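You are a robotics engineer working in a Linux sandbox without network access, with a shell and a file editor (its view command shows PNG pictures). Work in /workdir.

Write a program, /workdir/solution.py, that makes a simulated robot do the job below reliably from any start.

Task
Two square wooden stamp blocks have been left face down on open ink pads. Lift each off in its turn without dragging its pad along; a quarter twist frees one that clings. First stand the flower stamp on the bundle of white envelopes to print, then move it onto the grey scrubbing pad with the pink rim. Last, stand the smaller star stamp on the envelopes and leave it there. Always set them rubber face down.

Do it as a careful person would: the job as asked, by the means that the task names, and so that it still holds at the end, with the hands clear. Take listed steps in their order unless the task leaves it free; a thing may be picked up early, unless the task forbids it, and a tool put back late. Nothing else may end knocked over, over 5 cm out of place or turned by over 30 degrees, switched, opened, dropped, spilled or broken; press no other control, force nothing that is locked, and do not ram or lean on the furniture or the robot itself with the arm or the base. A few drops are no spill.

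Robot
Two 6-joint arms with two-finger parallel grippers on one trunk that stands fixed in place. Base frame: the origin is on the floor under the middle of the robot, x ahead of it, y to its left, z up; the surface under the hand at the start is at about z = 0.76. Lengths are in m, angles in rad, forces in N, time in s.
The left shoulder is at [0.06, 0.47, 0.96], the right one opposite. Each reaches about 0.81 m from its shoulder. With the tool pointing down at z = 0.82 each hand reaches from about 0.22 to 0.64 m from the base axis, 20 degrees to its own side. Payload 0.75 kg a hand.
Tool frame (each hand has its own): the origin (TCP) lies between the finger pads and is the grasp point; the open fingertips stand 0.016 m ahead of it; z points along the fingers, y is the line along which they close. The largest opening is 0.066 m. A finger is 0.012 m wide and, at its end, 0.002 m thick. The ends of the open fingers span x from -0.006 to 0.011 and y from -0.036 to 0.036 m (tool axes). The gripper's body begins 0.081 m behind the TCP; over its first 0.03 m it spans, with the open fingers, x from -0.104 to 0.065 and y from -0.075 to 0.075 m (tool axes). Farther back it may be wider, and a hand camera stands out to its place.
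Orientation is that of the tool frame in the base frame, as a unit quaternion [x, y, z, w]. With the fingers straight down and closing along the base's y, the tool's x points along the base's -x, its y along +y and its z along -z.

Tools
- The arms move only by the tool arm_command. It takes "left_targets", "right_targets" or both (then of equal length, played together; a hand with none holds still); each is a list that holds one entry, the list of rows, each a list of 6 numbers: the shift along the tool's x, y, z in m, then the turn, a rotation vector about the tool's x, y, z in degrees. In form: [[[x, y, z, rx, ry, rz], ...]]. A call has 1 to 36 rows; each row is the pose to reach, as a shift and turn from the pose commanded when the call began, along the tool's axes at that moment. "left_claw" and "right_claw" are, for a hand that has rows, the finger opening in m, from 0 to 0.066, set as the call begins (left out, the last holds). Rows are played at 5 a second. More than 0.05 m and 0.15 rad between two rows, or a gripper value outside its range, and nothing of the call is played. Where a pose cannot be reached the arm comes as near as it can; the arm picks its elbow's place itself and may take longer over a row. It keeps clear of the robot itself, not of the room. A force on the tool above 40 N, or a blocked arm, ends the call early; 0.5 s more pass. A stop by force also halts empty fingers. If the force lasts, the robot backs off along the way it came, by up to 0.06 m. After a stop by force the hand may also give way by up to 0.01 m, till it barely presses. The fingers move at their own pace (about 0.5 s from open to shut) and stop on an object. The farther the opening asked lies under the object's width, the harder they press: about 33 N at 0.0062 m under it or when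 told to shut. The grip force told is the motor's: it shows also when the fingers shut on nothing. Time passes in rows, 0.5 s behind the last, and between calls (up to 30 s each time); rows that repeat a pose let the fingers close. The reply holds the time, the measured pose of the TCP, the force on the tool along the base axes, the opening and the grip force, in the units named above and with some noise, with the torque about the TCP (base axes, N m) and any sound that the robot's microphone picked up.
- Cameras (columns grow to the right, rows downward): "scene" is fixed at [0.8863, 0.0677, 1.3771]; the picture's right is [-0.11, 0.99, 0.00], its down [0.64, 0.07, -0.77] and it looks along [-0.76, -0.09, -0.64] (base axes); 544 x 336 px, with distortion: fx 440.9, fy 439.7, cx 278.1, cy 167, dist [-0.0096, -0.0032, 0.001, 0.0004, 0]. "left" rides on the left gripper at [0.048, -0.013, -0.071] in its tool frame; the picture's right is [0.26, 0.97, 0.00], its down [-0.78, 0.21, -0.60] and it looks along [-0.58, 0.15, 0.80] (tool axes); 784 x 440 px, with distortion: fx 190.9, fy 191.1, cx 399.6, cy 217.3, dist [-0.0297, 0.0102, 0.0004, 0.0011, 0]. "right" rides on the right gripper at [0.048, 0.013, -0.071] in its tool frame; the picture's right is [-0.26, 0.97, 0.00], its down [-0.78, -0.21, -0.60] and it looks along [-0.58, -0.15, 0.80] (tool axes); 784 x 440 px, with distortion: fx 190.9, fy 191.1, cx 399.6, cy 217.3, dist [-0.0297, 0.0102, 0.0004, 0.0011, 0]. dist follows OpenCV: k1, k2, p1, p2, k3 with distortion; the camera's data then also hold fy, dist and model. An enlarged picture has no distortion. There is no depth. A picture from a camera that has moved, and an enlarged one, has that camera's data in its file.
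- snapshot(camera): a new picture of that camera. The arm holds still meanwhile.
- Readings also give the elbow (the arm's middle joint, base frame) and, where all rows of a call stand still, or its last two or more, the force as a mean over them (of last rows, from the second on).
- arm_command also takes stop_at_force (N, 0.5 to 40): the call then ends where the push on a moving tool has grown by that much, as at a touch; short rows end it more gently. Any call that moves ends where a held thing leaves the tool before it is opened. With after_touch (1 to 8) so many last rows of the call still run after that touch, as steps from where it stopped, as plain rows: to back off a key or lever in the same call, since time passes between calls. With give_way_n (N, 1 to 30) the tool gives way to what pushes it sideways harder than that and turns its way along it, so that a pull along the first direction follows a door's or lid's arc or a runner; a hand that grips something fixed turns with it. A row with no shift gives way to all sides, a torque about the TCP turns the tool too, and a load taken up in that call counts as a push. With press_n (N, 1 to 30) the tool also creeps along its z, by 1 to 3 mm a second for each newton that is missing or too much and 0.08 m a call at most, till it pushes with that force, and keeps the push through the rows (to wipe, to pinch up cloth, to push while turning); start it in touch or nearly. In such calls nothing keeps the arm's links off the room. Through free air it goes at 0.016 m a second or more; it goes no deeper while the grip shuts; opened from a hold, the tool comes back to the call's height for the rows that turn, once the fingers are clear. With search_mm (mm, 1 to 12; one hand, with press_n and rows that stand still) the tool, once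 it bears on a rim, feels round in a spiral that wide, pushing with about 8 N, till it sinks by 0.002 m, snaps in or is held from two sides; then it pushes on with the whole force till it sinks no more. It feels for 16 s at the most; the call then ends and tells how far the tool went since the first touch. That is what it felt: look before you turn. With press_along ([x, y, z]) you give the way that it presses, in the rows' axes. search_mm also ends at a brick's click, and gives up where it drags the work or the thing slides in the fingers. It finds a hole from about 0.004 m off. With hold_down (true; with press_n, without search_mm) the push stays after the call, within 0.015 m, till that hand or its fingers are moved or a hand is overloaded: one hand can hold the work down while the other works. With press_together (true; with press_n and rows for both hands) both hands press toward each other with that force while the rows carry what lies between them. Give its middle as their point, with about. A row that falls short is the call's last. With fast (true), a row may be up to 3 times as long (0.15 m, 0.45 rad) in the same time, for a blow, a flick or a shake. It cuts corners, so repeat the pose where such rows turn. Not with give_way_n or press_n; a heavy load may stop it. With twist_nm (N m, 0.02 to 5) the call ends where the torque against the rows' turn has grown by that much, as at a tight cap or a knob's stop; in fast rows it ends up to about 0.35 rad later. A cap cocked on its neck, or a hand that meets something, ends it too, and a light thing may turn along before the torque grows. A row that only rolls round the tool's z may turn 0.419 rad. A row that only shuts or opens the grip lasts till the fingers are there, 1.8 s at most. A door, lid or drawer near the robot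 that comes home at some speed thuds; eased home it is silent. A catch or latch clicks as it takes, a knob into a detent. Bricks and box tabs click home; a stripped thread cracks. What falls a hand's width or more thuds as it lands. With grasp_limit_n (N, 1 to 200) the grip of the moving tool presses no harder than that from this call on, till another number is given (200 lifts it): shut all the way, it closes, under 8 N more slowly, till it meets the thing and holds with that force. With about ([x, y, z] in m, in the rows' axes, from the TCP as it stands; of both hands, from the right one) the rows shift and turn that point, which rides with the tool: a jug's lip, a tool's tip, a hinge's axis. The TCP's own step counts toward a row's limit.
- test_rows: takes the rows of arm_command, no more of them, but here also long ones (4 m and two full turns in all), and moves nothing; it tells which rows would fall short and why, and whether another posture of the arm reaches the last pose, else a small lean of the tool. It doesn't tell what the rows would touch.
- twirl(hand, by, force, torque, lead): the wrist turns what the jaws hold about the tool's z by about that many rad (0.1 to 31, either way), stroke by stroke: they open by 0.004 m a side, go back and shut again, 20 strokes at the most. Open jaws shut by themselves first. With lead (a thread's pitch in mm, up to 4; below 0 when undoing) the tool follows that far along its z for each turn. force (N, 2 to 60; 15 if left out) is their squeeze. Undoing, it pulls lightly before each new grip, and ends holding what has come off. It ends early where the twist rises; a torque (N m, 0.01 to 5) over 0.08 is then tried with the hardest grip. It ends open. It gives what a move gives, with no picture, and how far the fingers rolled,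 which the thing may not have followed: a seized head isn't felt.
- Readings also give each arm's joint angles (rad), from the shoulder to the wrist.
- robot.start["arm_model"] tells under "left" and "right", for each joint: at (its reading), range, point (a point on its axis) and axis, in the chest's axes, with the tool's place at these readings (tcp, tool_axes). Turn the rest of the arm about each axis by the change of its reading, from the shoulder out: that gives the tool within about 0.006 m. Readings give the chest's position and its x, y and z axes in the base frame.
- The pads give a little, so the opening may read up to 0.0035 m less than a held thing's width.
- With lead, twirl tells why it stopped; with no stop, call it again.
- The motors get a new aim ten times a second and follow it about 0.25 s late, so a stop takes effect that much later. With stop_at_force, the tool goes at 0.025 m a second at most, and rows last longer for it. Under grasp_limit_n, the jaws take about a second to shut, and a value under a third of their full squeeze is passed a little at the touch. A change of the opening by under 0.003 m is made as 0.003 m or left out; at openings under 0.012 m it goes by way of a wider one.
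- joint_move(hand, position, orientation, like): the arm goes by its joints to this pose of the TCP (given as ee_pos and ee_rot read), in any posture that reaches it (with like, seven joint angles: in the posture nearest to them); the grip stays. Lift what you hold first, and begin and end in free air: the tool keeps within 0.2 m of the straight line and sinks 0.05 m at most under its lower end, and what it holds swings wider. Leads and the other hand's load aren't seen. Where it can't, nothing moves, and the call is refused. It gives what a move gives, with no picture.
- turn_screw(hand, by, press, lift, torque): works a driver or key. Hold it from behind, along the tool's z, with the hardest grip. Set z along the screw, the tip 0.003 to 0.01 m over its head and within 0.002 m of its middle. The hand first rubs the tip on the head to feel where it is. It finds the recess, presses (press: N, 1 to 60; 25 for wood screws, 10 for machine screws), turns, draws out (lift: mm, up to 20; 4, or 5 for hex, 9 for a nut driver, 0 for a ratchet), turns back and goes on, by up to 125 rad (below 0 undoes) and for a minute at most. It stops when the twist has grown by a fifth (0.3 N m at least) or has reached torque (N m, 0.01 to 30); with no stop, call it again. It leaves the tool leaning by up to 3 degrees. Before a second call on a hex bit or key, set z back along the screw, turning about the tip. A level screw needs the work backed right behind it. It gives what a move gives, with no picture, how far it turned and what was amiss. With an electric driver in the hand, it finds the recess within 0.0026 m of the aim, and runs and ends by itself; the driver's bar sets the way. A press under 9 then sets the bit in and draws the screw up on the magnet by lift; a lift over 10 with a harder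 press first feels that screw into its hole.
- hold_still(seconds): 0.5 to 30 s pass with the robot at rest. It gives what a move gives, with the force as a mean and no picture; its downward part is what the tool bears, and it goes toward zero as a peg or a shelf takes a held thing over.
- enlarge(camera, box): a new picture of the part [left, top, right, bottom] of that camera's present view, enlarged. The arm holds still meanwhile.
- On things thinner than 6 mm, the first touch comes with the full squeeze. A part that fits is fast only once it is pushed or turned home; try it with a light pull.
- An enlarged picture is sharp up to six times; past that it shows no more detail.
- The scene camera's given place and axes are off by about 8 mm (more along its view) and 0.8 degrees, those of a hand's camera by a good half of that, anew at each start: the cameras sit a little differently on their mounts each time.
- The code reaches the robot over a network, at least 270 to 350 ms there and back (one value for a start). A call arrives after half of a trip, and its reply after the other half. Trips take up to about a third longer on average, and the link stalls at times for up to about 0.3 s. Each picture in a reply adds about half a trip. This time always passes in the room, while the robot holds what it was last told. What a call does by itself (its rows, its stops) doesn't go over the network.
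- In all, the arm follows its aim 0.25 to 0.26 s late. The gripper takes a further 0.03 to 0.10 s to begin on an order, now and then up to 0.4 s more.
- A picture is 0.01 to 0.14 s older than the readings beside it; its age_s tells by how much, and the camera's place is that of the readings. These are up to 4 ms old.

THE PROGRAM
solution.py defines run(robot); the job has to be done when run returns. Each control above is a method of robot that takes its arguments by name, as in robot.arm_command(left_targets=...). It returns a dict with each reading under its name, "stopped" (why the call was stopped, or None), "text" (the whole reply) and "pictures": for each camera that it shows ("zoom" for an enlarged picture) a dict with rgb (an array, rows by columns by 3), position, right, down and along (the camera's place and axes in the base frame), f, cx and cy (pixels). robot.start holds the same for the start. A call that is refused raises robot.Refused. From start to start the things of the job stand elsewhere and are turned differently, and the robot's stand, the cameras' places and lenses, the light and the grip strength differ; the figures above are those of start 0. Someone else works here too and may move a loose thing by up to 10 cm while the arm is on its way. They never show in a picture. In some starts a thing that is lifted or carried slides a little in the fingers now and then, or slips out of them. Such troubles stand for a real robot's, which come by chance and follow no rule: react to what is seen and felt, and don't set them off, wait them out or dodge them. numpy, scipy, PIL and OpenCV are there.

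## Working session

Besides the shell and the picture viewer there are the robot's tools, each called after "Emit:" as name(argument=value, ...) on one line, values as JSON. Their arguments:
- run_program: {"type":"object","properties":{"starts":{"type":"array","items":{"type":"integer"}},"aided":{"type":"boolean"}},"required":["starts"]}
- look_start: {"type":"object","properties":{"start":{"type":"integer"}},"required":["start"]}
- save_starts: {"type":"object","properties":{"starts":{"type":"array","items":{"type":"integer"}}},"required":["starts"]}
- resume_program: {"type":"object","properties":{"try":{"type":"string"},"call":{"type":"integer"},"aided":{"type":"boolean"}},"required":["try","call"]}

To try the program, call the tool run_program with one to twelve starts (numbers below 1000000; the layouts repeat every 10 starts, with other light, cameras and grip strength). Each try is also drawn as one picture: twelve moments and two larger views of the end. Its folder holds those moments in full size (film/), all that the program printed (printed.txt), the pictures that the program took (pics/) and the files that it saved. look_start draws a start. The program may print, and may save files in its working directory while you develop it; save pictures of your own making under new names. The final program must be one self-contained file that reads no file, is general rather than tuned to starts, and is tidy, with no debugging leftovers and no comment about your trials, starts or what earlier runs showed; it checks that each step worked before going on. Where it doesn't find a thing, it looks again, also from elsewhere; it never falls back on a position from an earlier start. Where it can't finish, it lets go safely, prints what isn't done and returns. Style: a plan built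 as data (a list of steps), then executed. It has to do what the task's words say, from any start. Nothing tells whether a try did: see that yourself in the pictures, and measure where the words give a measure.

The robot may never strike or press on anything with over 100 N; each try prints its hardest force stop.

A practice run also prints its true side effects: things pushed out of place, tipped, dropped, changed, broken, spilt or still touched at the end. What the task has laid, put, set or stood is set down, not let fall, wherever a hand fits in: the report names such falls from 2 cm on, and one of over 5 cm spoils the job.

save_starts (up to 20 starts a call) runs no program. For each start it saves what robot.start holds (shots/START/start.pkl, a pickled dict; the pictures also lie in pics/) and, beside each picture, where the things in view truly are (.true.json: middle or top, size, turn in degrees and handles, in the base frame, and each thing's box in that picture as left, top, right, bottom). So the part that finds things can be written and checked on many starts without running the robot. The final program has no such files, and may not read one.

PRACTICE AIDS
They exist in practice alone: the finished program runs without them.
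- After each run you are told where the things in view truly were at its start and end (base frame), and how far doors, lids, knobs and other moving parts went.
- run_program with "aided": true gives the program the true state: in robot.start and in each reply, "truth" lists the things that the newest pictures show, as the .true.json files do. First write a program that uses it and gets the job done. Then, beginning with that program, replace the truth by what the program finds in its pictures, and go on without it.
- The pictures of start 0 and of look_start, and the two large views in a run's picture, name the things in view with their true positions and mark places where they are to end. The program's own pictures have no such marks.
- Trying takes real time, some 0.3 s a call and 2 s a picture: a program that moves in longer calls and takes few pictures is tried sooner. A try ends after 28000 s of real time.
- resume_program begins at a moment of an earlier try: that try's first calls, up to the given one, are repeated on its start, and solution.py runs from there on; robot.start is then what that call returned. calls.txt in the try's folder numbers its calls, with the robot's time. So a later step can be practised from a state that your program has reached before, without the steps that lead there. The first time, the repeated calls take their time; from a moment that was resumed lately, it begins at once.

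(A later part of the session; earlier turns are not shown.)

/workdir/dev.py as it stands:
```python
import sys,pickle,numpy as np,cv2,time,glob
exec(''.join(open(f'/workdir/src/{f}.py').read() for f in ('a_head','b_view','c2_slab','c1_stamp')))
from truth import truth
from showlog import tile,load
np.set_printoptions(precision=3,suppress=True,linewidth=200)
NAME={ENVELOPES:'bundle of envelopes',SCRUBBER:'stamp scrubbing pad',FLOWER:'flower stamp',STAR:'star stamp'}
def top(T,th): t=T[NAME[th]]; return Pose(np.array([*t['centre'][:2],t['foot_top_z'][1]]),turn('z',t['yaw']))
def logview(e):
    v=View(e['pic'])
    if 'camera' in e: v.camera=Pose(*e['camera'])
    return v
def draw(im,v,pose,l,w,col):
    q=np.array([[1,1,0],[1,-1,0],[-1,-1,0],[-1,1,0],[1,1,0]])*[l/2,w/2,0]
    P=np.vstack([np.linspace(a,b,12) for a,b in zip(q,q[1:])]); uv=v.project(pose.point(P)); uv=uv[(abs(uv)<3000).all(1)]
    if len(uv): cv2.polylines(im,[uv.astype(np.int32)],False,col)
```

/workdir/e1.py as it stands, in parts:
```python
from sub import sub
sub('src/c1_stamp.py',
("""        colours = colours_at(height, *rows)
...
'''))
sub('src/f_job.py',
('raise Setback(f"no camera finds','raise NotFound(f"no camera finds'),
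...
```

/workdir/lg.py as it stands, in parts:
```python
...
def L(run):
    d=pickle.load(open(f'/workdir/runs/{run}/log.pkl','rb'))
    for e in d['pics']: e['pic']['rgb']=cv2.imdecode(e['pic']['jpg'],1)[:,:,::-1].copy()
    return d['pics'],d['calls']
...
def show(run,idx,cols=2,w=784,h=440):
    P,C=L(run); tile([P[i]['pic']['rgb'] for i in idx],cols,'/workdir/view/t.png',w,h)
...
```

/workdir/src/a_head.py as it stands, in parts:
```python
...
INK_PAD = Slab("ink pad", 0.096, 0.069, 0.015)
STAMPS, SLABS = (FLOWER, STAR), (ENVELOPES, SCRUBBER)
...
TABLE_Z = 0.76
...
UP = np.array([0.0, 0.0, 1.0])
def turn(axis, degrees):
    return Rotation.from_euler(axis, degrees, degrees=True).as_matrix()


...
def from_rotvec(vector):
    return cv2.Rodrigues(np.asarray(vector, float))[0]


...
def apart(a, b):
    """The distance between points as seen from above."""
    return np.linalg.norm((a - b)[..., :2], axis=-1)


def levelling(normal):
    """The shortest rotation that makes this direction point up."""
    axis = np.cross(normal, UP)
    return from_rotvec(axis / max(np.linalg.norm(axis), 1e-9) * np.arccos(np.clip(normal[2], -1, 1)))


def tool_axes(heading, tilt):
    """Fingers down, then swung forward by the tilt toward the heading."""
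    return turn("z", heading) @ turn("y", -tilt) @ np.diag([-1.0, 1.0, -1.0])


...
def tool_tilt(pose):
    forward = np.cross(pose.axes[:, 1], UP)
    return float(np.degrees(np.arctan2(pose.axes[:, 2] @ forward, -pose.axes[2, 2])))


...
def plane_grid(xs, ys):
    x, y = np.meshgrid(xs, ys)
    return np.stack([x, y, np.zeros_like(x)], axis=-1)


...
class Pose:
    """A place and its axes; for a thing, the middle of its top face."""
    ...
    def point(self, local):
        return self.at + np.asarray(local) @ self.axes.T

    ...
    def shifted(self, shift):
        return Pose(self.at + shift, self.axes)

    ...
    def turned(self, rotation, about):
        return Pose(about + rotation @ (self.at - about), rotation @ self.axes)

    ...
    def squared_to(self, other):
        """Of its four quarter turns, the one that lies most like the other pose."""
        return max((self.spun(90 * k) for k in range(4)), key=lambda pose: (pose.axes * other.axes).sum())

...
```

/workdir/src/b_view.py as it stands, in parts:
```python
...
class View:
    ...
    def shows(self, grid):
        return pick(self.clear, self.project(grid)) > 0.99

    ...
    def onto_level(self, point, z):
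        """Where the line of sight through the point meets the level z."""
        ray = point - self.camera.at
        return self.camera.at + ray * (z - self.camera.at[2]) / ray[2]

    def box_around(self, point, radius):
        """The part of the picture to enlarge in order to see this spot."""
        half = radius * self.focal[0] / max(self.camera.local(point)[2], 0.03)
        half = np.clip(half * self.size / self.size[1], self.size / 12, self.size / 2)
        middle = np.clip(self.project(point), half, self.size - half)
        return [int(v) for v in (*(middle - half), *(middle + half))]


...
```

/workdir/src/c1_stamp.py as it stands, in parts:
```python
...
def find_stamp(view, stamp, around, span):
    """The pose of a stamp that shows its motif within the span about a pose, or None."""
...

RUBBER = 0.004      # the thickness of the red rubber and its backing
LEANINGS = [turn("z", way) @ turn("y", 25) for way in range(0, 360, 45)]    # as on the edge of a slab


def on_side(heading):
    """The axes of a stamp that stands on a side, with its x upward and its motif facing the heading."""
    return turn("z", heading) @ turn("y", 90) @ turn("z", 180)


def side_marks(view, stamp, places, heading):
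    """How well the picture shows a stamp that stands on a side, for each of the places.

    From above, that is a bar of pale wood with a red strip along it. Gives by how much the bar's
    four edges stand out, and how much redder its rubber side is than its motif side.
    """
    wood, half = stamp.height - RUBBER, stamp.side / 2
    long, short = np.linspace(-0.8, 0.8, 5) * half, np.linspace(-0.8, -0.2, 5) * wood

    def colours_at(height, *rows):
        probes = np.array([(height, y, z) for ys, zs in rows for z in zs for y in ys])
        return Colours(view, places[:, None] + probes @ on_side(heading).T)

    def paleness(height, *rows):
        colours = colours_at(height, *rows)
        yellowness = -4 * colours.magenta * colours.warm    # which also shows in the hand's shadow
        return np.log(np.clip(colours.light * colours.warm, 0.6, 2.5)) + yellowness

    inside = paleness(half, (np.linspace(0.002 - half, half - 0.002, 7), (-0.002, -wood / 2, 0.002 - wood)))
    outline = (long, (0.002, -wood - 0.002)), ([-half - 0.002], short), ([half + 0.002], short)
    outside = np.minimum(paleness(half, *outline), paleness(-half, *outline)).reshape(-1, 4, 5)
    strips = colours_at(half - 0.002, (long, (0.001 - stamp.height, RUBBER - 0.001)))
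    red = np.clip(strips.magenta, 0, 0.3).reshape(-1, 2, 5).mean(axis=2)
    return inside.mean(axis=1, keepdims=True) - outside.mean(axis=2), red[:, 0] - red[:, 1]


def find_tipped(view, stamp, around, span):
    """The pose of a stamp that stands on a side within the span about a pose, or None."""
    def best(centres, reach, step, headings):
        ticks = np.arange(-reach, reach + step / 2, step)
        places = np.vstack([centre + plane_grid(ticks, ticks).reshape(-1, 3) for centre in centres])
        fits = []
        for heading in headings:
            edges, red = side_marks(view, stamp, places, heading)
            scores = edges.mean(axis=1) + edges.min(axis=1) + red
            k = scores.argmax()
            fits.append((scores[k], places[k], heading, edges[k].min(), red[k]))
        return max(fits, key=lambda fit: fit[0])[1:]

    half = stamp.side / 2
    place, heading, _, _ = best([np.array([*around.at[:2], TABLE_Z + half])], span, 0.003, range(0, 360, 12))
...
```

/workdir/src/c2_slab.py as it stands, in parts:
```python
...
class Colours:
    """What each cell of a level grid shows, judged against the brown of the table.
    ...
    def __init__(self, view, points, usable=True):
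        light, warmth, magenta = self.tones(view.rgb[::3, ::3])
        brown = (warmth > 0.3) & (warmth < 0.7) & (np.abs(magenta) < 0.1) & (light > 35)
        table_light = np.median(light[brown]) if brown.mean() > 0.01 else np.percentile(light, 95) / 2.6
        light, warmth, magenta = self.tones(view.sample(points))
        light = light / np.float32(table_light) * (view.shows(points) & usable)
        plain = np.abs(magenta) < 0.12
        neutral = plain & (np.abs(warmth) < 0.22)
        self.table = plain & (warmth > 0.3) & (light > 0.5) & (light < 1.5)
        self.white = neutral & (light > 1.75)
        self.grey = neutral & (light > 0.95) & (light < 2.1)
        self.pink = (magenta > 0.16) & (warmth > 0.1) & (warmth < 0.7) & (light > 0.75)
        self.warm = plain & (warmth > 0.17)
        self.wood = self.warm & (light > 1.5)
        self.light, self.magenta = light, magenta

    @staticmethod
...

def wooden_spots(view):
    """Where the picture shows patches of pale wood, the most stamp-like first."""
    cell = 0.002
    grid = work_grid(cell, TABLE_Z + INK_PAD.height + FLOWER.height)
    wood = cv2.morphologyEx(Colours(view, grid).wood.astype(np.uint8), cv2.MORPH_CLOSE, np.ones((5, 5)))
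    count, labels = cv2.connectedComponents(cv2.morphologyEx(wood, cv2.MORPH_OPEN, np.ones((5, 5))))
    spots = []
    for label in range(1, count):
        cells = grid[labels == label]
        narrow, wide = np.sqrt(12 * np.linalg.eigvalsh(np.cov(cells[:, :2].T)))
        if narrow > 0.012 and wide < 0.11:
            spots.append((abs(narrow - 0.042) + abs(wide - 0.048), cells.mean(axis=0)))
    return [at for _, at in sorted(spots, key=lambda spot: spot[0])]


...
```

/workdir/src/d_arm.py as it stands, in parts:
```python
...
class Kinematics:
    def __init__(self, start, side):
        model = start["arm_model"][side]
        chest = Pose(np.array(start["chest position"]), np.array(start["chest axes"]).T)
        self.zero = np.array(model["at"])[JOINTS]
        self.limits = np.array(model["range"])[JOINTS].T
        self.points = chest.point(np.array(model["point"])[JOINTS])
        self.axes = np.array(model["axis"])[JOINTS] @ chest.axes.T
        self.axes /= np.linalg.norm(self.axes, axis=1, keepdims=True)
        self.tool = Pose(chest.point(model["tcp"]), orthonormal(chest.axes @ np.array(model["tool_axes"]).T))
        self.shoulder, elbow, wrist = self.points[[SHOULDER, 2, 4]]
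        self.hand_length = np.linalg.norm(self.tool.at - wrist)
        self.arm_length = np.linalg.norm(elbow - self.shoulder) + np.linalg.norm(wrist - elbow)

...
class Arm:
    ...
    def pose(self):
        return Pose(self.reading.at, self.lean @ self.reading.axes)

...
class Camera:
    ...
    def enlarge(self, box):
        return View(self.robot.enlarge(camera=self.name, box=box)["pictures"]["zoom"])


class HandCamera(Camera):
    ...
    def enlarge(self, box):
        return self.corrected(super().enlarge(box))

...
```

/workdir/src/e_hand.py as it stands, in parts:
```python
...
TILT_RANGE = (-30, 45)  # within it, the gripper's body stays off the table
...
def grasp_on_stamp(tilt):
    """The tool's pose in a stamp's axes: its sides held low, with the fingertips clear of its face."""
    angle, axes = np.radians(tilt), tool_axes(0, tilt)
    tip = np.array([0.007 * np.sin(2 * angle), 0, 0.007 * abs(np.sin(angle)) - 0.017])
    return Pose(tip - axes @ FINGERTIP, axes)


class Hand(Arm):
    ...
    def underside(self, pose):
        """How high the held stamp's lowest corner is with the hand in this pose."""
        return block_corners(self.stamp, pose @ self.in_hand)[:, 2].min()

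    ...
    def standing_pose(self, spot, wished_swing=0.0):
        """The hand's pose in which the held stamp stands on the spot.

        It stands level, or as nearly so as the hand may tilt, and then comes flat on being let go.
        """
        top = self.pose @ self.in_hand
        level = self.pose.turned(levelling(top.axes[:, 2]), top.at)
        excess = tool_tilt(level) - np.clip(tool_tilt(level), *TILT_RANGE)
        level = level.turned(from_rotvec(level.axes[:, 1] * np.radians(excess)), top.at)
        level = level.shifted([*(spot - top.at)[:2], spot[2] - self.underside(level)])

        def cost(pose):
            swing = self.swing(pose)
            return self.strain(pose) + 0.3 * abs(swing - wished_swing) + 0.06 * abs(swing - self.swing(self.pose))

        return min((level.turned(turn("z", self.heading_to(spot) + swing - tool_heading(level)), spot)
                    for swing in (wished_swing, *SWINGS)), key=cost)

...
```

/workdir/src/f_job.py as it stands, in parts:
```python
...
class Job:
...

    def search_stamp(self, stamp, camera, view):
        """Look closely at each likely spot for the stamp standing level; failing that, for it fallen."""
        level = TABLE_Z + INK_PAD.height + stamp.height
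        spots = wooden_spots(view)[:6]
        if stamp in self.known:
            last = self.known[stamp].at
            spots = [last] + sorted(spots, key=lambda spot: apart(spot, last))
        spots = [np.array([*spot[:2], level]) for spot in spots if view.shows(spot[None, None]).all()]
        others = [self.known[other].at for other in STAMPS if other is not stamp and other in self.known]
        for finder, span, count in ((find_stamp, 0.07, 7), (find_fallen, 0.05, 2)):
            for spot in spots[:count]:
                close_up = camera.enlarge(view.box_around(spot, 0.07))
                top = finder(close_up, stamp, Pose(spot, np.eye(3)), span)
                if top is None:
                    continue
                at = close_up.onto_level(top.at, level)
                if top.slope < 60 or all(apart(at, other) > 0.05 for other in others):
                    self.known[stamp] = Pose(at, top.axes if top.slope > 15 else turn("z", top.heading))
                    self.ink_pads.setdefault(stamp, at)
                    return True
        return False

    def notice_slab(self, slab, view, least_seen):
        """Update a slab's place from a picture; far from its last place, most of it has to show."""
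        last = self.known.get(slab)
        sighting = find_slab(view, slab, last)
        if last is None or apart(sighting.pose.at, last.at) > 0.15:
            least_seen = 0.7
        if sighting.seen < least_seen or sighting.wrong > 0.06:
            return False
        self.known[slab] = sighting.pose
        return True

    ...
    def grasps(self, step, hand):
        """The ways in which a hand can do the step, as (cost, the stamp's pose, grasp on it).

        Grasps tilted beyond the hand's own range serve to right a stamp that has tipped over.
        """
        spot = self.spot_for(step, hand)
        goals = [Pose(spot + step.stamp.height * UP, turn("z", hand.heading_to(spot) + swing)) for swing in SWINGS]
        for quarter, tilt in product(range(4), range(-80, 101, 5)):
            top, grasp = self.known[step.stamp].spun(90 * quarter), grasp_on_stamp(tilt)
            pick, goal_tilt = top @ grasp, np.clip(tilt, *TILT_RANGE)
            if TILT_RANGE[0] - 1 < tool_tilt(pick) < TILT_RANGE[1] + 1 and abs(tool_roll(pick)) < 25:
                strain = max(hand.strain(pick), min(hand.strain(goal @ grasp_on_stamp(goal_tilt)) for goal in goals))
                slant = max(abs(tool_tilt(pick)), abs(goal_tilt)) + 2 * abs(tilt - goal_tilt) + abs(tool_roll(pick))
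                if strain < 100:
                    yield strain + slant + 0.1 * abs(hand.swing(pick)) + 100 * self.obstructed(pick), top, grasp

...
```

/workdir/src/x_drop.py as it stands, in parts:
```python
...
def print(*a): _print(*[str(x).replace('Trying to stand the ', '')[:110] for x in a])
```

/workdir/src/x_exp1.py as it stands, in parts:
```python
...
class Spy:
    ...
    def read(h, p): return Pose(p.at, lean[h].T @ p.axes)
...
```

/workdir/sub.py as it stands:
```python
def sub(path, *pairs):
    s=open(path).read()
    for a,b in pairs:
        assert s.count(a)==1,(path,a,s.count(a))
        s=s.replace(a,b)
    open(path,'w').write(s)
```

Emit:
run_program(starts=[33,42,44,48], aided=true)

```text
start 33: the program ran to its end; ended at 250 s after 166 calls; force stops 0; side effects: none; picture: runs/016_start33/film.png
truly, at the start (base frame, m): flower stamp middle [0.47, 0.07, 0.787], turned -90.0 degrees; bundle of envelopes middle [0.281, 0.014, 0.767], turned -106.0 degrees; stamp scrubbing pad middle [0.362, -0.19, 0.767], turned -160.0 degrees; star stamp middle [0.48, -0.06, 0.787], turned -90.0 degrees; blue ink pad middle [0.47, 0.07, 0.768], turned -90.0 degrees; red ink pad middle [0.48, -0.06, 0.768], turned -90.0 degrees; ink roller middle [0.567, -0.27, 0.767], turned -90.0 degrees; blending tool for blue ink middle [0.603, 0.094, 0.773], turned -84.0 degrees; white card with a blue corner middle [0.589, 0.176, 0.761], its own corners [[0.52, 0.231, 0.76], [0.519, 0.123, 0.76], [0.659, 0.122, 0.76], [0.659, 0.23, 0.76]], 100% lying open; blue foam pad middle [0.642, 0.099, 0.779], turned -84.0 degrees; rubber roller middle [0.635, -0.27, 0.776], turned to 1.8 degrees (shut 0.0, open 360.0); craft heat tool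 middle [0.596, -0.385, 0.785], turned -90.0 degrees; heat tool switch middle [0.655, -0.386, 0.815], turned to -12.0 degrees (shut -12.0, open 12.0)
truly, at the end (base frame, m): flower stamp middle [0.374, -0.192, 0.786], turned -109.0 degrees; bundle of envelopes middle [0.283, 0.013, 0.767], turned -106.0 degrees; stamp scrubbing pad middle [0.363, -0.19, 0.767], turned -159.0 degrees; star stamp middle [0.286, 0.024, 0.786], turned -25.0 degrees; ink roller middle [0.567, -0.27, 0.767], turned -90.0 degrees; craft heat tool middle [0.596, -0.385, 0.785], turned -90.0 degrees; embosser lever middle [0.567, -0.59, 0.875], turned to -0.0 degrees (shut 0.0, open 33.0); red ink pad middle [0.476, -0.06, 0.768], turned -90.0 degrees; heat tool switch middle [0.655, -0.386, 0.815], turned to -12.0 degrees (shut -12.0, open 12.0); blue ink pad middle [0.477, 0.071, 0.768], turned -88.0 degrees; rubber roller middle [0.635, -0.27, 0.776], turned to 1.8 degrees (shut 0.0, open 360.0); white card with a blue corner middle [0.589, 0.176, 0.761], its own corners [[0.52, 0.231, 0.76], [0.519, 0.123, 0.76], [0.659, 0.122, 0.76], [0.659, 0.23, 0.76]], 100% lying open; blue ink pad lid middle [0.684, 0.351, 0.767], turned -64.0 degrees
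truly, parts that move: rubber roller turns from 0 (shut) to 360 (open) degrees: 1.8 at the start, 1.8 to 1.8 on the way, 1.8 at the end; heat tool switch turns from -12 (shut) to 12 (open) degrees: -12 at the start, -12 to -12 on the way, -12 at the end; embosser lever turns from 0 (shut) to 33 (open) degrees: -0 at the start, -0 to -0 on the way, -0 at the end
DROP flow [0.436 0.047 0.78 ] -88.0 27
flower stamp on the envelopes: dropped.
flower stamp on the envelopes: the left hand does not see the flower stamp where it was.
DROP flow [ 0.325 -0.122  0.78 ] -106.0 5
flower stamp on the scrubbing pad: dropped.
DROP star [ 0.418 -0.04   0.772] -90.0 0
star stamp on the envelopes: dropped.
Done: both stamps stand where they should.

start 42: the program ran to its end; ended at 238 s after 157 calls; force stops 0; side effects: none; picture: runs/016_start42/film.png
truly, at the start (base frame, m): flower stamp middle [0.47, 0.17, 0.787], turned -90.0 degrees; bundle of envelopes middle [0.292, 0.139, 0.767], turned -94.0 degrees; stamp scrubbing pad middle [0.359, -0.15, 0.767], turned -24.0 degrees; star stamp middle [0.48, 0.04, 0.787], turned -90.0 degrees; ink roller middle [0.567, -0.17, 0.767], turned -90.0 degrees; red ink pad middle [0.48, 0.04, 0.768], turned -90.0 degrees; rubber roller middle [0.635, -0.17, 0.776], turned to 1.8 degrees (shut 0.0, open 360.0); craft heat tool middle [0.596, -0.285, 0.785], turned -90.0 degrees; blue ink pad middle [0.47, 0.17, 0.768], turned -90.0 degrees; heat tool switch middle [0.655, -0.286, 0.815], turned to -12.0 degrees (shut -12.0, open 12.0); white card with a blue corner middle [0.589, 0.277, 0.761], its own corners [[0.52, 0.331, 0.76], [0.519, 0.223, 0.76], [0.659, 0.222, 0.76], [0.659, 0.33, 0.76]], 100% lying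 open; embosser lever middle [0.568, -0.49, 0.875], turned to -0.0 degrees (shut 0.0, open 33.0); blending tool for blue ink middle [0.603, 0.194, 0.773], turned -84.0 degrees; blue foam pad middle [0.642, 0.199, 0.779], turned -84.0 degrees; seal embosser middle [0.587, -0.49, 0.803], turned -90.0 degrees; embosser die middle [0.61, -0.49, 0.783], slid to -0.0 (shut 0.0, open 0.008)
truly, at the end (base frame, m): flower stamp middle [0.359, -0.152, 0.786], turned -42.0 degrees; bundle of envelopes middle [0.292, 0.139, 0.767], turned -94.0 degrees; stamp scrubbing pad middle [0.36, -0.15, 0.767], turned -23.0 degrees; star stamp middle [0.292, 0.152, 0.786], turned -48.0 degrees; embosser lever middle [0.568, -0.49, 0.875], turned to -0.0 degrees (shut 0.0, open 33.0); blue ink pad middle [0.48, 0.171, 0.768], turned -85.0 degrees; craft heat tool middle [0.596, -0.285, 0.785], turned -90.0 degrees; ink roller middle [0.567, -0.17, 0.767], turned -90.0 degrees; white card with a blue corner middle [0.589, 0.277, 0.761], its own corners [[0.52, 0.331, 0.76], [0.519, 0.223, 0.76], [0.659, 0.222, 0.76], [0.659, 0.33, 0.76]], 100% lying open; heat tool switch middle [0.655, -0.286, 0.815], turned to -12.0 degrees (shut -12.0, open 12.0); seal embosser middle [0.587, -0.49, 0.803], turned -90.0 degrees; embosser die middle [0.61, -0.49, 0.783], slid to -0.0 (shut 0.0, open 0.008); blending tool for blue ink middle [0.603, 0.194, 0.773], turned -84.0 degrees; red ink pad middle [0.48, 0.042, 0.768], turned -90.0 degrees; blue foam pad middle [0.642, 0.199, 0.779], turned -84.0 degrees; rubber roller middle [0.635, -0.17, 0.776], turned to 1.8 degrees (shut 0.0, open 360.0)
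truly, parts that move: rubber roller turns from 0 (shut) to 360 (open) degrees: 1.8 at the start, 1.8 to 1.8 on the way, 1.8 at the end; heat tool switch turns from -12 (shut) to 12 (open) degrees: -12 at the start, -12 to -12 on the way, -12 at the end; embosser lever turns from 0 (shut) to 33 (open) degrees: -0 at the start, -0 to -0 on the way, -0 at the end; embosser die slides from 0 (shut) to 8 (open) mm: -0 at the start, -0 to -0 on the way, -0 at the end
DROP flow [0.424 0.158 0.775] -69.0 7
flower stamp on the envelopes: dropped.
DROP flow [ 0.325 -0.074  0.779] 1.0 24
flower stamp on the scrubbing pad: dropped.
DROP star [0.33  0.15  0.786] -87.0 0
star stamp on the envelopes: dropped.
Done: both stamps stand where they should.

start 44: the program ran to its end; ended at 322 s after 205 calls; force stops 0; side effects: none; picture: runs/016_start44/film.png
truly, at the start (base frame, m): flower stamp middle [0.47, 0.17, 0.787], turned -90.0 degrees; bundle of envelopes middle [0.29, 0.095, 0.767], turned -85.0 degrees; stamp scrubbing pad middle [0.401, -0.155, 0.767], turned 147.0 degrees; star stamp middle [0.48, 0.04, 0.787], turned -90.0 degrees; blue ink pad middle [0.47, 0.17, 0.768], turned -90.0 degrees; red ink pad middle [0.48, 0.04, 0.768], turned -90.0 degrees; ink roller middle [0.567, -0.17, 0.767], turned -90.0 degrees; blending tool for blue ink middle [0.603, 0.194, 0.773], turned -84.0 degrees; white card with a blue corner middle [0.589, 0.276, 0.761], its own corners [[0.52, 0.331, 0.76], [0.519, 0.223, 0.76], [0.659, 0.222, 0.76], [0.659, 0.33, 0.76]], 100% lying open; blue foam pad middle [0.642, 0.199, 0.779], turned -84.0 degrees; rubber roller middle [0.635, -0.17, 0.776], turned to 1.8 degrees (shut 0.0, open 360.0); craft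 heat tool middle [0.596, -0.285, 0.785], turned -90.0 degrees; heat tool switch middle [0.655, -0.286, 0.815], turned to -12.0 degrees (shut -12.0, open 12.0)
truly, at the end (base frame, m): flower stamp middle [0.399, -0.158, 0.786], turned -132.0 degrees; bundle of envelopes middle [0.29, 0.095, 0.767], turned -84.0 degrees; stamp scrubbing pad middle [0.401, -0.154, 0.767], turned 147.0 degrees; star stamp middle [0.284, 0.114, 0.786], turned -62.0 degrees; embosser lever middle [0.567, -0.49, 0.875], turned to -0.0 degrees (shut 0.0, open 33.0); blue ink pad middle [0.477, 0.171, 0.768], turned -87.0 degrees; white card with a blue corner middle [0.589, 0.276, 0.761], its own corners [[0.52, 0.331, 0.76], [0.519, 0.223, 0.76], [0.659, 0.222, 0.76], [0.659, 0.33, 0.76]], 100% lying open; craft heat tool middle [0.596, -0.285, 0.785], turned -90.0 degrees; ink roller middle [0.567, -0.17, 0.767], turned -90.0 degrees; heat tool switch middle [0.655, -0.286, 0.815], turned to -12.0 degrees (shut -12.0, open 12.0); blending tool for blue ink middle [0.603, 0.194, 0.773], turned -84.0 degrees; seal embosser middle [0.587, -0.49, 0.803], turned -90.0 degrees; embosser die middle [0.61, -0.49, 0.783], slid to -0.0 (shut 0.0, open 0.008); red ink pad middle [0.485, 0.039, 0.768], turned -89.0 degrees; blue foam pad middle [0.642, 0.199, 0.779], turned -84.0 degrees; rubber roller middle [0.635, -0.17, 0.776], turned to 1.8 degrees (shut 0.0, open 360.0)
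truly, parts that move: rubber roller turns from 0 (shut) to 360 (open) degrees: 1.8 at the start, 1.8 to 1.8 on the way, 1.8 at the end; heat tool switch turns from -12 (shut) to 12 (open) degrees: -12 at the start, -12 to -12 on the way, -12 at the end; embosser lever turns from 0 (shut) to 33 (open) degrees: -0 at the start, -0 to -0 on the way, -0 at the end; embosser die slides from 0 (shut) to 8 (open) mm: -0 at the start, -0 to -0 on the way, -0 at the end
DROP flow [0.431 0.145 0.779] -92.0 24
flower stamp on the envelopes: dropped.
DROP flow [0.305 0.043 0.786] -117.0 0
flower stamp on the scrubbing pad: dropped.
flower stamp on the scrubbing pad: the right hand does not see the flower stamp where it was.
DROP star [0.43  0.055 0.772] -90.0 2
star stamp on the envelopes: dropped.
Done: both stamps stand where they should.

start 48: the program ran to its end; ended at 502 s after 262 calls; force stops 0; side effects: stamp star tipped; star stamp was let fall 4 cm into its place; picture: runs/016_start48/film.png
truly, at the start (base frame, m): flower stamp middle [0.47, 0.17, 0.787], turned -90.0 degrees; bundle of envelopes middle [0.317, 0.179, 0.767], turned 118.0 degrees; stamp scrubbing pad middle [0.384, -0.178, 0.767], turned 83.0 degrees; star stamp middle [0.48, 0.04, 0.787], turned -90.0 degrees; blue ink pad middle [0.47, 0.17, 0.768], turned -90.0 degrees; red ink pad middle [0.48, 0.04, 0.768], turned -90.0 degrees; ink roller middle [0.567, -0.17, 0.767], turned -90.0 degrees; white card with a blue corner middle [0.589, 0.277, 0.761], its own corners [[0.52, 0.331, 0.76], [0.519, 0.223, 0.76], [0.659, 0.222, 0.76], [0.659, 0.33, 0.76]], 100% lying open; blending tool for blue ink middle [0.603, 0.194, 0.773], turned -84.0 degrees; blue foam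 pad middle [0.642, 0.199, 0.779], turned -84.0 degrees; rubber roller middle [0.635, -0.17, 0.776], turned to 1.8 degrees (shut 0.0, open 360.0); craft heat tool middle [0.596, -0.285, 0.785], turned -90.0 degrees; heat tool switch middle [0.655, -0.286, 0.815], turned to -12.0 degrees (shut -12.0, open 12.0)
truly, at the end (base frame, m): 
truly, parts that move: rubber roller turns from 0 (shut) to 360 (open) degrees: 1.8 at the start, 1.8 to 1.8 on the way, 1.8 at the end; heat tool switch turns from -12 (shut) to 12 (open) degrees: -12 at the start, -12 to -12 on the way, -12 at the end; embosser lever turns from 0 (shut) to 33 (open) degrees: -0 at the start, -0 to -0 on the way, -0 at the end; embosser die slides from 0 (shut) to 8 (open) mm: -0 at the start, -0 to -0 on the way, -0 at the end
DROP flow [0.397 0.148 0.786] -90.0 0
flower stamp on the envelopes: dropped.
DROP flow [ 0.378 -0.141  0.786] -115.0 0
flower stamp on the scrubbing pad: dropped.
DROP star [0.449 0.066 0.813] -90.0 1
star stamp on the envelopes: dropped.
star stamp on the envelopes: the left hand does not see the star stamp where it was.
star stamp on the envelopes: no camera finds the star stamp.
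star stamp on the envelopes: the left hand does not see the star stamp where it was.
star stamp on the envelopes: the left hand does not see the star stamp where it was.
star stamp on the envelopes: the left hand does not see the star stamp where it was.
star stamp on the envelopes: the left hand does not see the star stamp where it was.
Not done: stand the star stamp on the envelopes.
```

```bash
cd /workdir && python3 lg.py 016_start48 100 175 | cut -c1-130 | grep -v "search_stamp/enlarge" | head -70
```

```text
100 deliver/touch_down r [389,-169,796] w45 miss[0,0,2] Fz5  F[384,-176,788] -143/0 
101 deliver/touch_down r [389,-169,794] w45 miss[0,-1,4] Fz11  F[384,-176,786] -143/0 
102 deliver/touch_down/relax r [389,-169,794] w45 Fz-4  
103 deliver/release/claw r [389,-169,794] w66  
104 deliver/check_standing/rise_to/glide/glide r [389,-170,870] w66 miss[0,-1,0]  
105 deliver/check_standing/sight pic48 right  
106 locate/search pic49 scene  
108 oach/make_room_for/park/travel/glide/glide r [320,-331,1019] w66 miss[0,-1,-1]  
109 etch/approach/go_to_see/travel/glide/glide l [458,35,899] w66 miss[-1,2,-3]  
110 fetch/approach/sight pic51 left  
111 fetch/close_in/travel/glide/glide l [480,39,870] w66 miss[-1,1,0]  
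112 fetch/close_in/settle l [480,39,835] w66 miss[-1,1,1]  
113 fetch/close_in/home_on/sight pic52 left  
114 fetch/close_in/descend/settle l [481,42,802] w66 miss[0,1,1]  
115 fetch/close_in/home_on/sight pic53 left  
116 fetch/grip/claw l [481,42,801] w37  S[481,42,788] -90/0 r[481,42,768] -90/0 
117 h/lift_off/look_behind_load/look_past_load pic54 left  
118 fetch/lift_off/lift_to/rise_to/glide/glide l [482,43,815] w37 miss[1,0,3]  S[482,43,801] -90/0 
119 h/lift_off/look_behind_load/look_past_load pic55 left  
120 deliver/carry/lift_to/rise_to/glide/glide l [483,43,827] w37 miss[0,1,0]  S[482,44,813] -90/0 
121 deliver/carry/glide l [450,66,827] w37 miss[-1,0,0]  S[449,66,813] -90/1 
122 deliver/carry/glide/claw l [449,66,827] w66  
123 deliver/carry/glide/claw l [449,66,827] w0  
124 recover/release/claw l [449,66,828] w66  
125 recover/rise_to/glide/glide l [447,66,870] w66 miss[-2,0,0]  
126 locate/search pic56 scene  
135 etch/approach/go_to_see/travel/glide/glide l [428,26,901] w66 miss[0,1,-1]  
136 fetch/approach/sight pic65 left  
137 fetch/approach/sight/enlarge/enlarge pic66 left zoom  
138 locate/search pic67 scene  
148 ints/make_room_for/park/travel/glide/glide l [319,329,1021] w66 miss[-1,-1,1]  
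149 locate/search pic77 scene  
156 te/viewpoints/go_to_see/travel/glide/glide l [404,51,996] w66 miss[-2,0,-2]  
157 locate/search pic84 left  
164 te/viewpoints/go_to_see/travel/glide/glide l [324,140,976] w66 miss[0,0,3]  
165 locate/search pic91 left  
172 te/viewpoints/go_to_see/travel/glide/glide l [452,108,959] w66 miss[0,1,-2]  
173 locate/search pic98 left  
```

```bash
cd /workdir && python3 -c "
from lg import *
show('016_start48',[57,65,66,84])
P,C=L('015_start30')
print([(i,e['cam'],e['zoom']) for i,e in enumerate(P) if 60<i<100 and not e['zoom']])"
```

```text
[(62, 'left', False), (63, 'left', False), (64, 'left', False), (65, 'left', False), (66, 'left', False), (67, 'scene', False), (77, 'scene', False), (87, 'left', False), (93, 'left', False), (99, 'left', False)]
```

View /workdir/view/t.png

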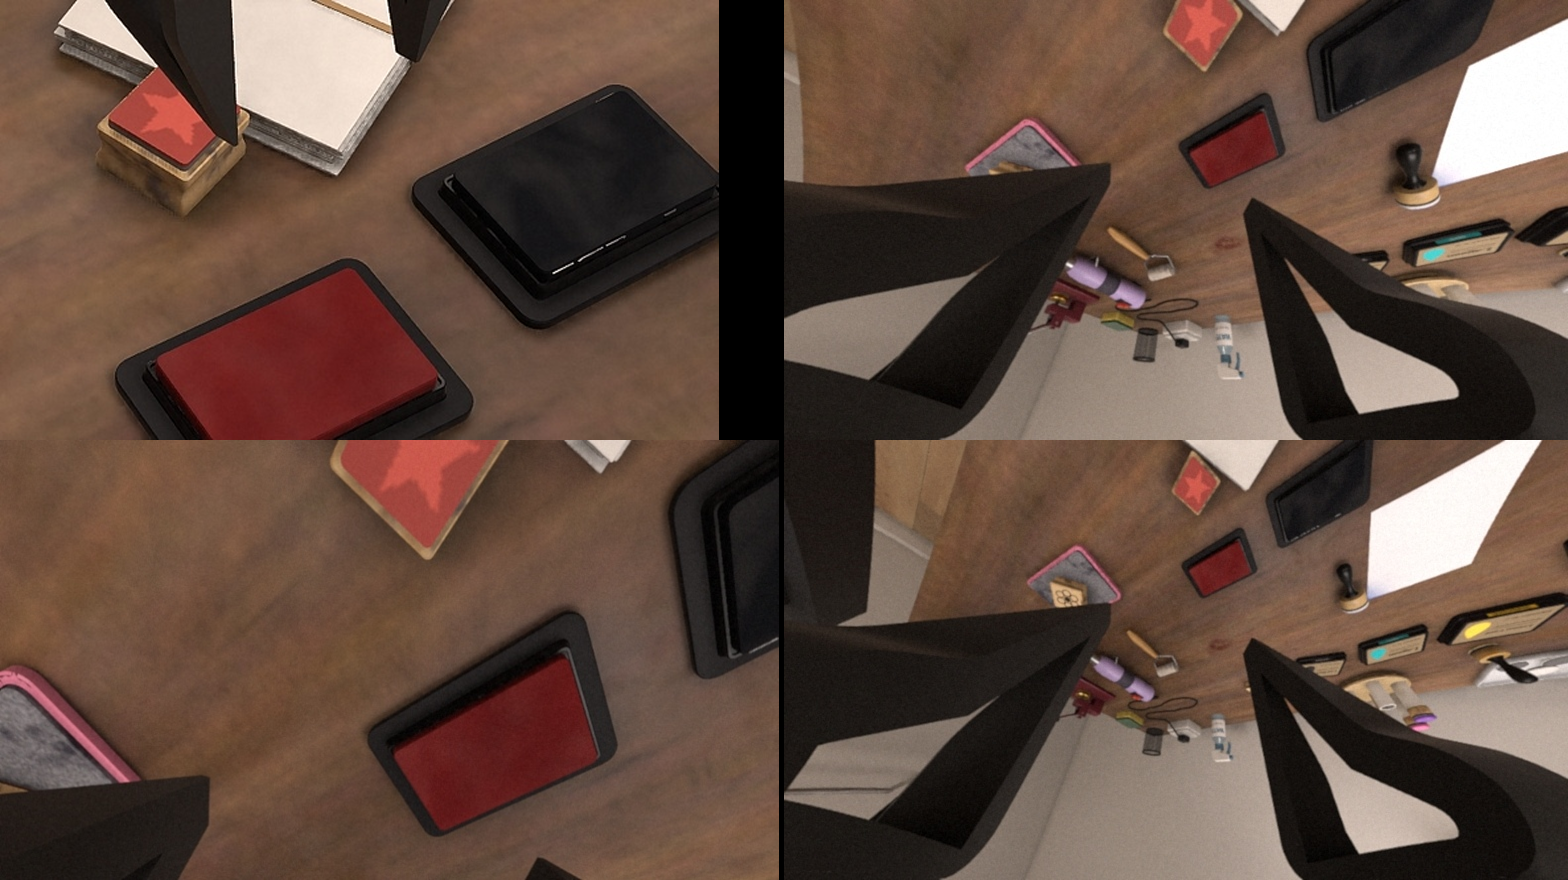

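```bash
cd /workdir && cp -r src old/src_before_upturned && cat > e2.py <<'E'
from sub import sub
s=open('src/c1_stamp.py').read()
a=s.index('def side_marks'); 
new='''def side_marks(view, stamp, places, heading):
    """How well the picture shows a stamp that stands on a side, with its upper edge at each of the places.

    From above, that is a bar of pale wood with a red strip along it. Gives by how much the bar's
    four edges stand out, and how much redder its rubber side is than its motif side.
    """
    wood, half = stamp.height - RUBBER, stamp.side / 2
    long, short = np.linspace(-0.8, 0.8, 5) * half, np.linspace(-0.8, -0.2, 5) * wood

    def colours_at(depth, *rows):
        probes = np.array([(-depth, y, z) for ys, zs in rows for z in zs for y in ys])
        return Colours(view, places[:, None] + probes @ on_side(heading).T)

    def paleness(depth, *rows):
        colours = colours_at(depth, *rows)
        yellowness = -4 * colours.magenta * colours.warm    # which also shows in the hand's shadow
        return np.log(np.clip(colours.light * colours.warm, 0.6, 2.5)) + yellowness

    inside = paleness(0, (np.linspace(0.002 - half, half - 0.002, 7), (-0.002, -wood / 2, 0.002 - wood)))
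    outline = (long, (0.002, -wood - 0.002)), ([-half - 0.002], short), ([half + 0.002], short)
    outside = np.minimum(paleness(0, *outline), paleness(stamp.side, *outline)).reshape(-1, 4, 5)
    strips = colours_at(0.002, (long, (0.001 - stamp.height, RUBBER - 0.001)))
    red = np.clip(strips.magenta, 0, 0.3).reshape(-1, 2, 5).mean(axis=2)
    return inside.mean(axis=1, keepdims=True) - outside.mean(axis=2), red[:, 0] - red[:, 1]


def face_marks(view, stamp, places, heading):
    """The same for a stamp that lies rubber side up, which shows as a red square framed in wood.

    Gives by how much the square's four edges stand out, and the share of its frame that is brown.
    """
    half = stamp.side / 2 - RUBBER_INSET

    def colours_at(*offsets):
        strips = plane_grid(np.linspace(-0.8, 0.8, 5) * half, half + np.array(offsets)).reshape(-1, 3)
        return Colours(view, places[:, None] + np.vstack([strips @ turn("z", heading + 90 * k).T for k in range(4)]))

    inside, frame = colours_at(-0.0008, -0.002), colours_at(0.0008, 0.002)
    redder = np.clip(inside.magenta / 0.2, 0, 1) * (inside.light > 0.5) - np.clip(frame.magenta / 0.2, 0, 1)
    return redder.reshape(-1, 4, 10).mean(axis=2), frame.warm.mean(axis=1)


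def fit_marks(view, stamp, marks, tall, around, span):
    """Where, at this height over the table or a slab, such marks show best.

    Gives the place, the heading, and the two figures of the marks with the weakest edge for the first.
    """
    def best(centres, reach, step, headings):
        ticks = np.arange(-reach, reach + step / 2, step)
        places = np.vstack([centre + plane_grid(ticks, ticks).reshape(-1, 3) for centre in centres])
        fits = []
        for heading in headings:
            edges, colour = marks(view, stamp, places, heading)
            scores = edges.mean(axis=1) + edges.min(axis=1) + colour
            k = scores.argmax()
            fits.append((scores[k], places[k], heading, edges[k].min(), colour[k]))
        return max(fits, key=lambda fit: fit[0])[1:]

    place, heading, _, _ = best([np.array([*around.at[:2], TABLE_Z + tall])], span, 0.003, range(0, 360, 12))
    centres = [view.onto_level(place, TABLE_Z + ground + tall) for ground in (0.0, INK_PAD.height)]
    return best(centres, 0.014, 0.001, heading + np.r_[-12:13:3, 168:193:3])


def find_tipped(view, stamp, around, span):
    """The pose of a stamp that lies rubber side up or stands on a side; or None."""
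    place, heading, edge, framed = fit_marks(view, stamp, face_marks, stamp.height, around, span)
    if edge > 0.55 and framed > 0.5:
        return Pose(place - stamp.height * UP, turn("z", heading) @ turn("x", 180))
    place, heading, edge, red = fit_marks(view, stamp, side_marks, stamp.side, around, span)
    return Pose(place - stamp.side / 2 * UP, on_side(heading)) if edge > 0.45 and red > 0.12 else None


def find_fallen(view, stamp, around, span):
    """The pose of a stamp that may stand level, lean on an edge or have tipped over; or None."""
    upright = (find_stamp(view, stamp, Pose(around.at, axes), span) for axes in (np.eye(3), *LEANINGS))
    top = next(filter(None, upright), None) or find_tipped(view, stamp, around, span)
    return top and top.squared_to(around)


'''
s=s[:a]+new
s=s.replace('''RUBBER = 0.004      # the thickness of the red rubber and its backing
''','''RUBBER = 0.004          # the thickness of the red rubber and its backing
RUBBER_INSET = 0.003    # how far the wood stands out round it
''')
open('src/c1_stamp.py','w').write(s)
E
tail -c 120 src/c1_stamp.py | od -c | tail -3; head -c 100 src/d_arm.py | od -c | head -2; python3 e2.py && cat > t19.py <<'E'
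from lg import *
from multiprocessing import Pool
def work(a):
    run,i=a; e=LOG[run][i]; v=logview(e); out=[]
    c=v.onto_level(v.camera.point([*((v.size/2-v.centre)/v.focal),1]),TABLE_Z+.039)
    for st in STAMPS:
        t0=time.time(); p,h,ed,fr=fit_marks(v,st,face_marks,st.height,Pose(c,np.eye(3)),.05)
        if ed>.25: out.append(f'{run[2:3]}{run[9:]} {i} {e["cam"][0]} {st.name[0]} {(p*1e3).round().astype(int).tolist()} {h%90} e{ed:.2f} f{fr:.2f}'.replace(', ',','))
    return out
LOG={r:L(r)[0] for r in ('015_start30','016_start48','016_start33','014_start39')}
jobs=[];seen=set()
for r,P in LOG.items():
    for i,e in enumerate(P):
        if e['zoom'] and i<135:
            key=(r,e['cam'],tuple(np.round(np.array(e['pic']['along'])*10)),tuple(np.round(np.array(e['pic']['position'])*30)),round(e['pic']['cx']/100),round(e['pic']['cy']/100),i//20)
            if key not in seen: seen.add(key); jobs.append((r,i))
print(len(jobs)); cv2.setNumThreads(1)
with Pool(2) as p: print('; '.join(o for x in p.map(work,jobs) for o in x))
E
time python3 t19.py
```

```text
0000140   w   ,       s   t   a   m   p   ,       a   r   o   u   n   d
0000160   ,       s   p   a   n   )  \n
0000170
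0000000   #       -   -   -   -   -   -   -   -   -   -   -   -   -   -
0000020   -   -   -   -   -   -   -   -   -   -   -   -   -   -   -   -
153
648 68 s s [382,39,799] 21 e0.65 f0.68; 648 82 s s [382,39,799] 21 e0.56 f0.62; 648 92 l s [377,67,799] 18 e0.77 f0.90; 648 107 r s [377,49,799] 21 e0.72 f0.70; 648 113 l s [380,64,799] 18 e0.77 f0.85
real	2m13.610s
user	3m29.192s
sys	0m44.032s
```

```bash
cd /workdir && python3 -c "
from lg import *
show('015_start30',[67,68,69,78,79,87,88,93,94],3,520,300)"
```

```text
(no output)
```

View /workdir/view/t.png

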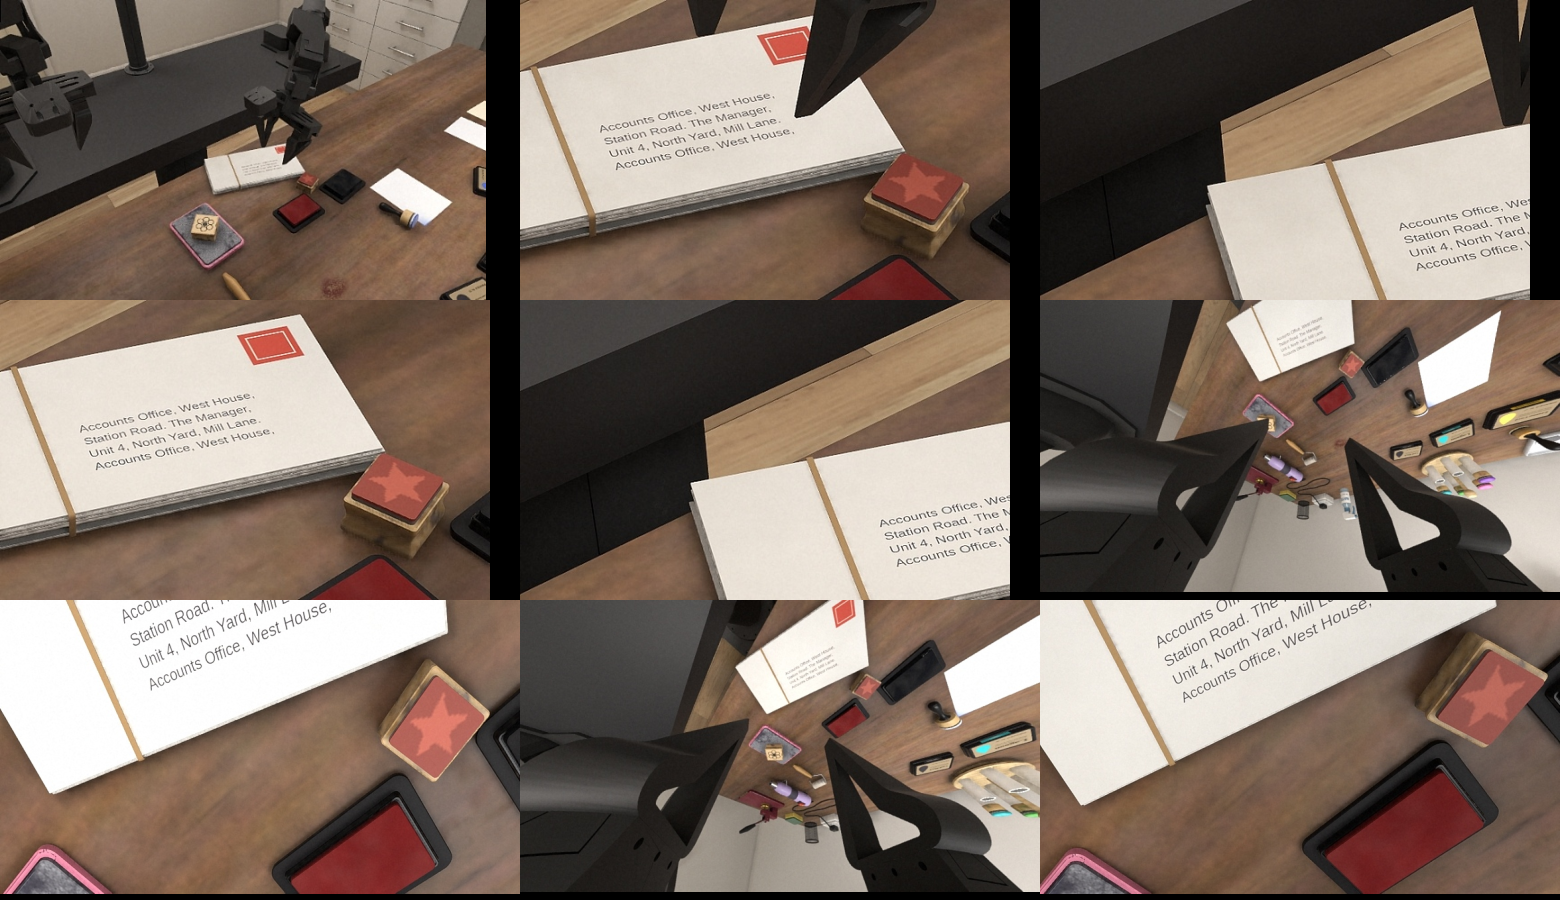

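```bash
cd /workdir && cat > e3.py <<'E'
from sub import sub
sub('src/c1_stamp.py',('if edge > 0.55 and framed > 0.5:','if edge > 0.4 and framed > 0.5:'))
sub('src/c2_slab.py',
("""        self.wood = self.warm & (light > 1.5)
""","""        self.wood = self.warm & (light > 1.5)
        self.rubber = (magenta > 0.15) & (magenta < 0.55) & (warmth > 0.65) & (light > 0.8)
"""),
('''def wooden_spots(view):
    """Where the picture shows patches of pale wood, the most stamp-like first."""
''','''def patches(view, colour):
    """Where the picture shows patches of "wood" or "rubber", the most stamp-like first."""
'''),
("""    wood = cv2.morphologyEx(Colours(view, grid).wood.astype(np.uint8), cv2.MORPH_CLOSE, np.ones((5, 5)))
    count, labels = cv2.connectedComponents(cv2.morphologyEx(wood, cv2.MORPH_OPEN, np.ones((5, 5))))
""","""    mask = cv2.morphologyEx(getattr(Colours(view, grid), colour).astype(np.uint8), cv2.MORPH_CLOSE, np.ones((5, 5)))
    count, labels = cv2.connectedComponents(cv2.morphologyEx(mask, cv2.MORPH_OPEN, np.ones((5, 5))))
"""))
s=open('src/f_job.py').read()
a=s.index('    def search_stamp'); b=s.index('    def notice_slab')
s=s[:a]+'''    def likely_spots(self, stamp, view, colours):
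        """Where the stamp was last seen, and then the patches of these colours that lie nearest to it."""
        spots = [spot for colour in colours for spot in patches(view, colour)[:6]]
        if stamp in self.known:
            last = self.known[stamp].at
            spots = [last] + sorted(spots, key=lambda spot: apart(spot, last))
        return [spot for spot in spots if view.shows(spot[None, None]).all()]

    def search_stamp(self, stamp, camera, view):
        """Look closely at each likely spot for the stamp standing level; failing that, for it fallen."""
        level = TABLE_Z + INK_PAD.height + stamp.height
        others = [self.known[other].at for other in STAMPS if other is not stamp and other in self.known]
        for finder, colours, span, count in ((find_stamp, ["wood"], 0.07, 7),
                                             (find_fallen, ["wood", "rubber"], 0.05, 4)):
            for spot in self.likely_spots(stamp, view, colours)[:count]:
                around = Pose(np.array([*spot[:2], level]), np.eye(3))
                close_up = camera.enlarge(view.box_around(around.at, 0.07))
                top = finder(close_up, stamp, around, span)
                if top is None:
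                    continue
                at = close_up.onto_level(top.at, level) if top.slope < 60 else top.at
                if top.slope < 60 or all(apart(at, other) > 0.05 for other in others):
                    self.known[stamp] = Pose(at, top.axes if top.slope > 15 else turn("z", top.heading))
                    self.ink_pads.setdefault(stamp, at)
                    return True
        return False

'''+s[b:]
open('src/f_job.py','w').write(s)
sub('src/f_job.py',
("range(-80, 101, 5)","range(-180, 180, 5)"),
("""        Grasps tilted beyond the hand's own range serve to right a stamp that has tipped over.
""","""        Grasps tilted beyond the hand's own range serve to right a stamp that has tipped over;
        one that lies rubber side up comes onto a side first.
"""))
sub('src/e_hand.py',
("""    tip = np.array([0.007 * np.sin(2 * angle), 0, 0.007 * abs(np.sin(angle)) - 0.017])
""","""    tip = np.array([0.014 * np.sin(angle) * abs(np.cos(angle)), 0, 0.007 * np.sin(min(abs(angle), np.pi / 2)) - 0.017])
"""),
("""        top = self.pose @ self.in_hand
        level = self.pose.turned(levelling(top.axes[:, 2]), top.at)
        excess = tool_tilt(level) - np.clip(tool_tilt(level), *TILT_RANGE)
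        level = level.turned(from_rotvec(level.axes[:, 1] * np.radians(excess)), top.at)
        level = level.shifted([*(spot - top.at)[:2], spot[2] - self.underside(level)])
""","""        up = self.in_hand.axes[:, 2]
        tilt = np.degrees(np.arctan2(-up[0], -up[2]))
        unroll = levelling(tool_axes(0, tilt) @ up)
        level = Pose(spot, unroll @ tool_axes(0, np.clip(tilt, *TILT_RANGE)))
        level = level.shifted([*(spot - (level @ self.in_hand).at)[:2], spot[2] - self.underside(level)])
"""))
E
python3 e3.py && ./build.sh spy && awk 'length>120{print FILENAME": "FNR}' src/[a-f]*.py; grep -n "wooden_spots" src/* t1*.py | head; cat > t20.py <<'E'
from lg import *
for run,idx in (('015_start30',[67,77,87,93]),('016_start48',[56,67,77,84])):
    P,C=L(run)
    for i in idx: print(run,i,[tuple((p[:2]*1e3).round().astype(int).tolist()) for p in patches(logview(P[i]),'rubber')],[tuple((p[:2]*1e3).round().astype(int).tolist()) for p in patches(logview(P[i]),'wood')])
E
python3 t20.py; grep -n "^12[0-9] \|^ *12[0-9]" runs/016_start48/calls.txt | head -8
```

```text
1425 solution.py
015_start30 67 [(439, 89), (327, 110)] [(405, -158), (229, 96), (245, -18), (248, 175), (673, 407), (632, 175), (251, -229)]
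015_start30 77 [(440, 89), (327, 110)] [(405, -156), (248, -16), (673, 407), (632, 175), (323, 130), (243, 153), (251, -228)]
015_start30 87 [(422, 119)] [(428, -127), (617, 215)]
015_start30 93 [(422, 124), (301, 141)] [(417, -132), (623, 220)]
016_start48 56 [(380, 35)] [(371, -191), (211, 261), (215, -195), (361, 111), (657, 405), (216, 145), (615, 173)]
016_start48 67 [(380, 39)] [(371, -191), (210, 249), (213, 14), (216, -194), (657, 406), (325, 92), (615, 173), (381, 122)]
016_start48 77 [(380, 38), (256, 200)] [(371, -191), (656, 405), (615, 173), (216, -193)]
016_start48 84 [(385, 65), (669, -327)] [(375, -170), (614, -165), (630, 186)]
120:120 182.5 s snapshot
121:121 184.3 s arm_command
122:122 186.0 s arm_command
123:123 187.8 s arm_command
124:124 189.9 s arm_command
125:125 191.9 s arm_command
126:126 193.6 s arm_command
127:127 193.9 s snapshot
```

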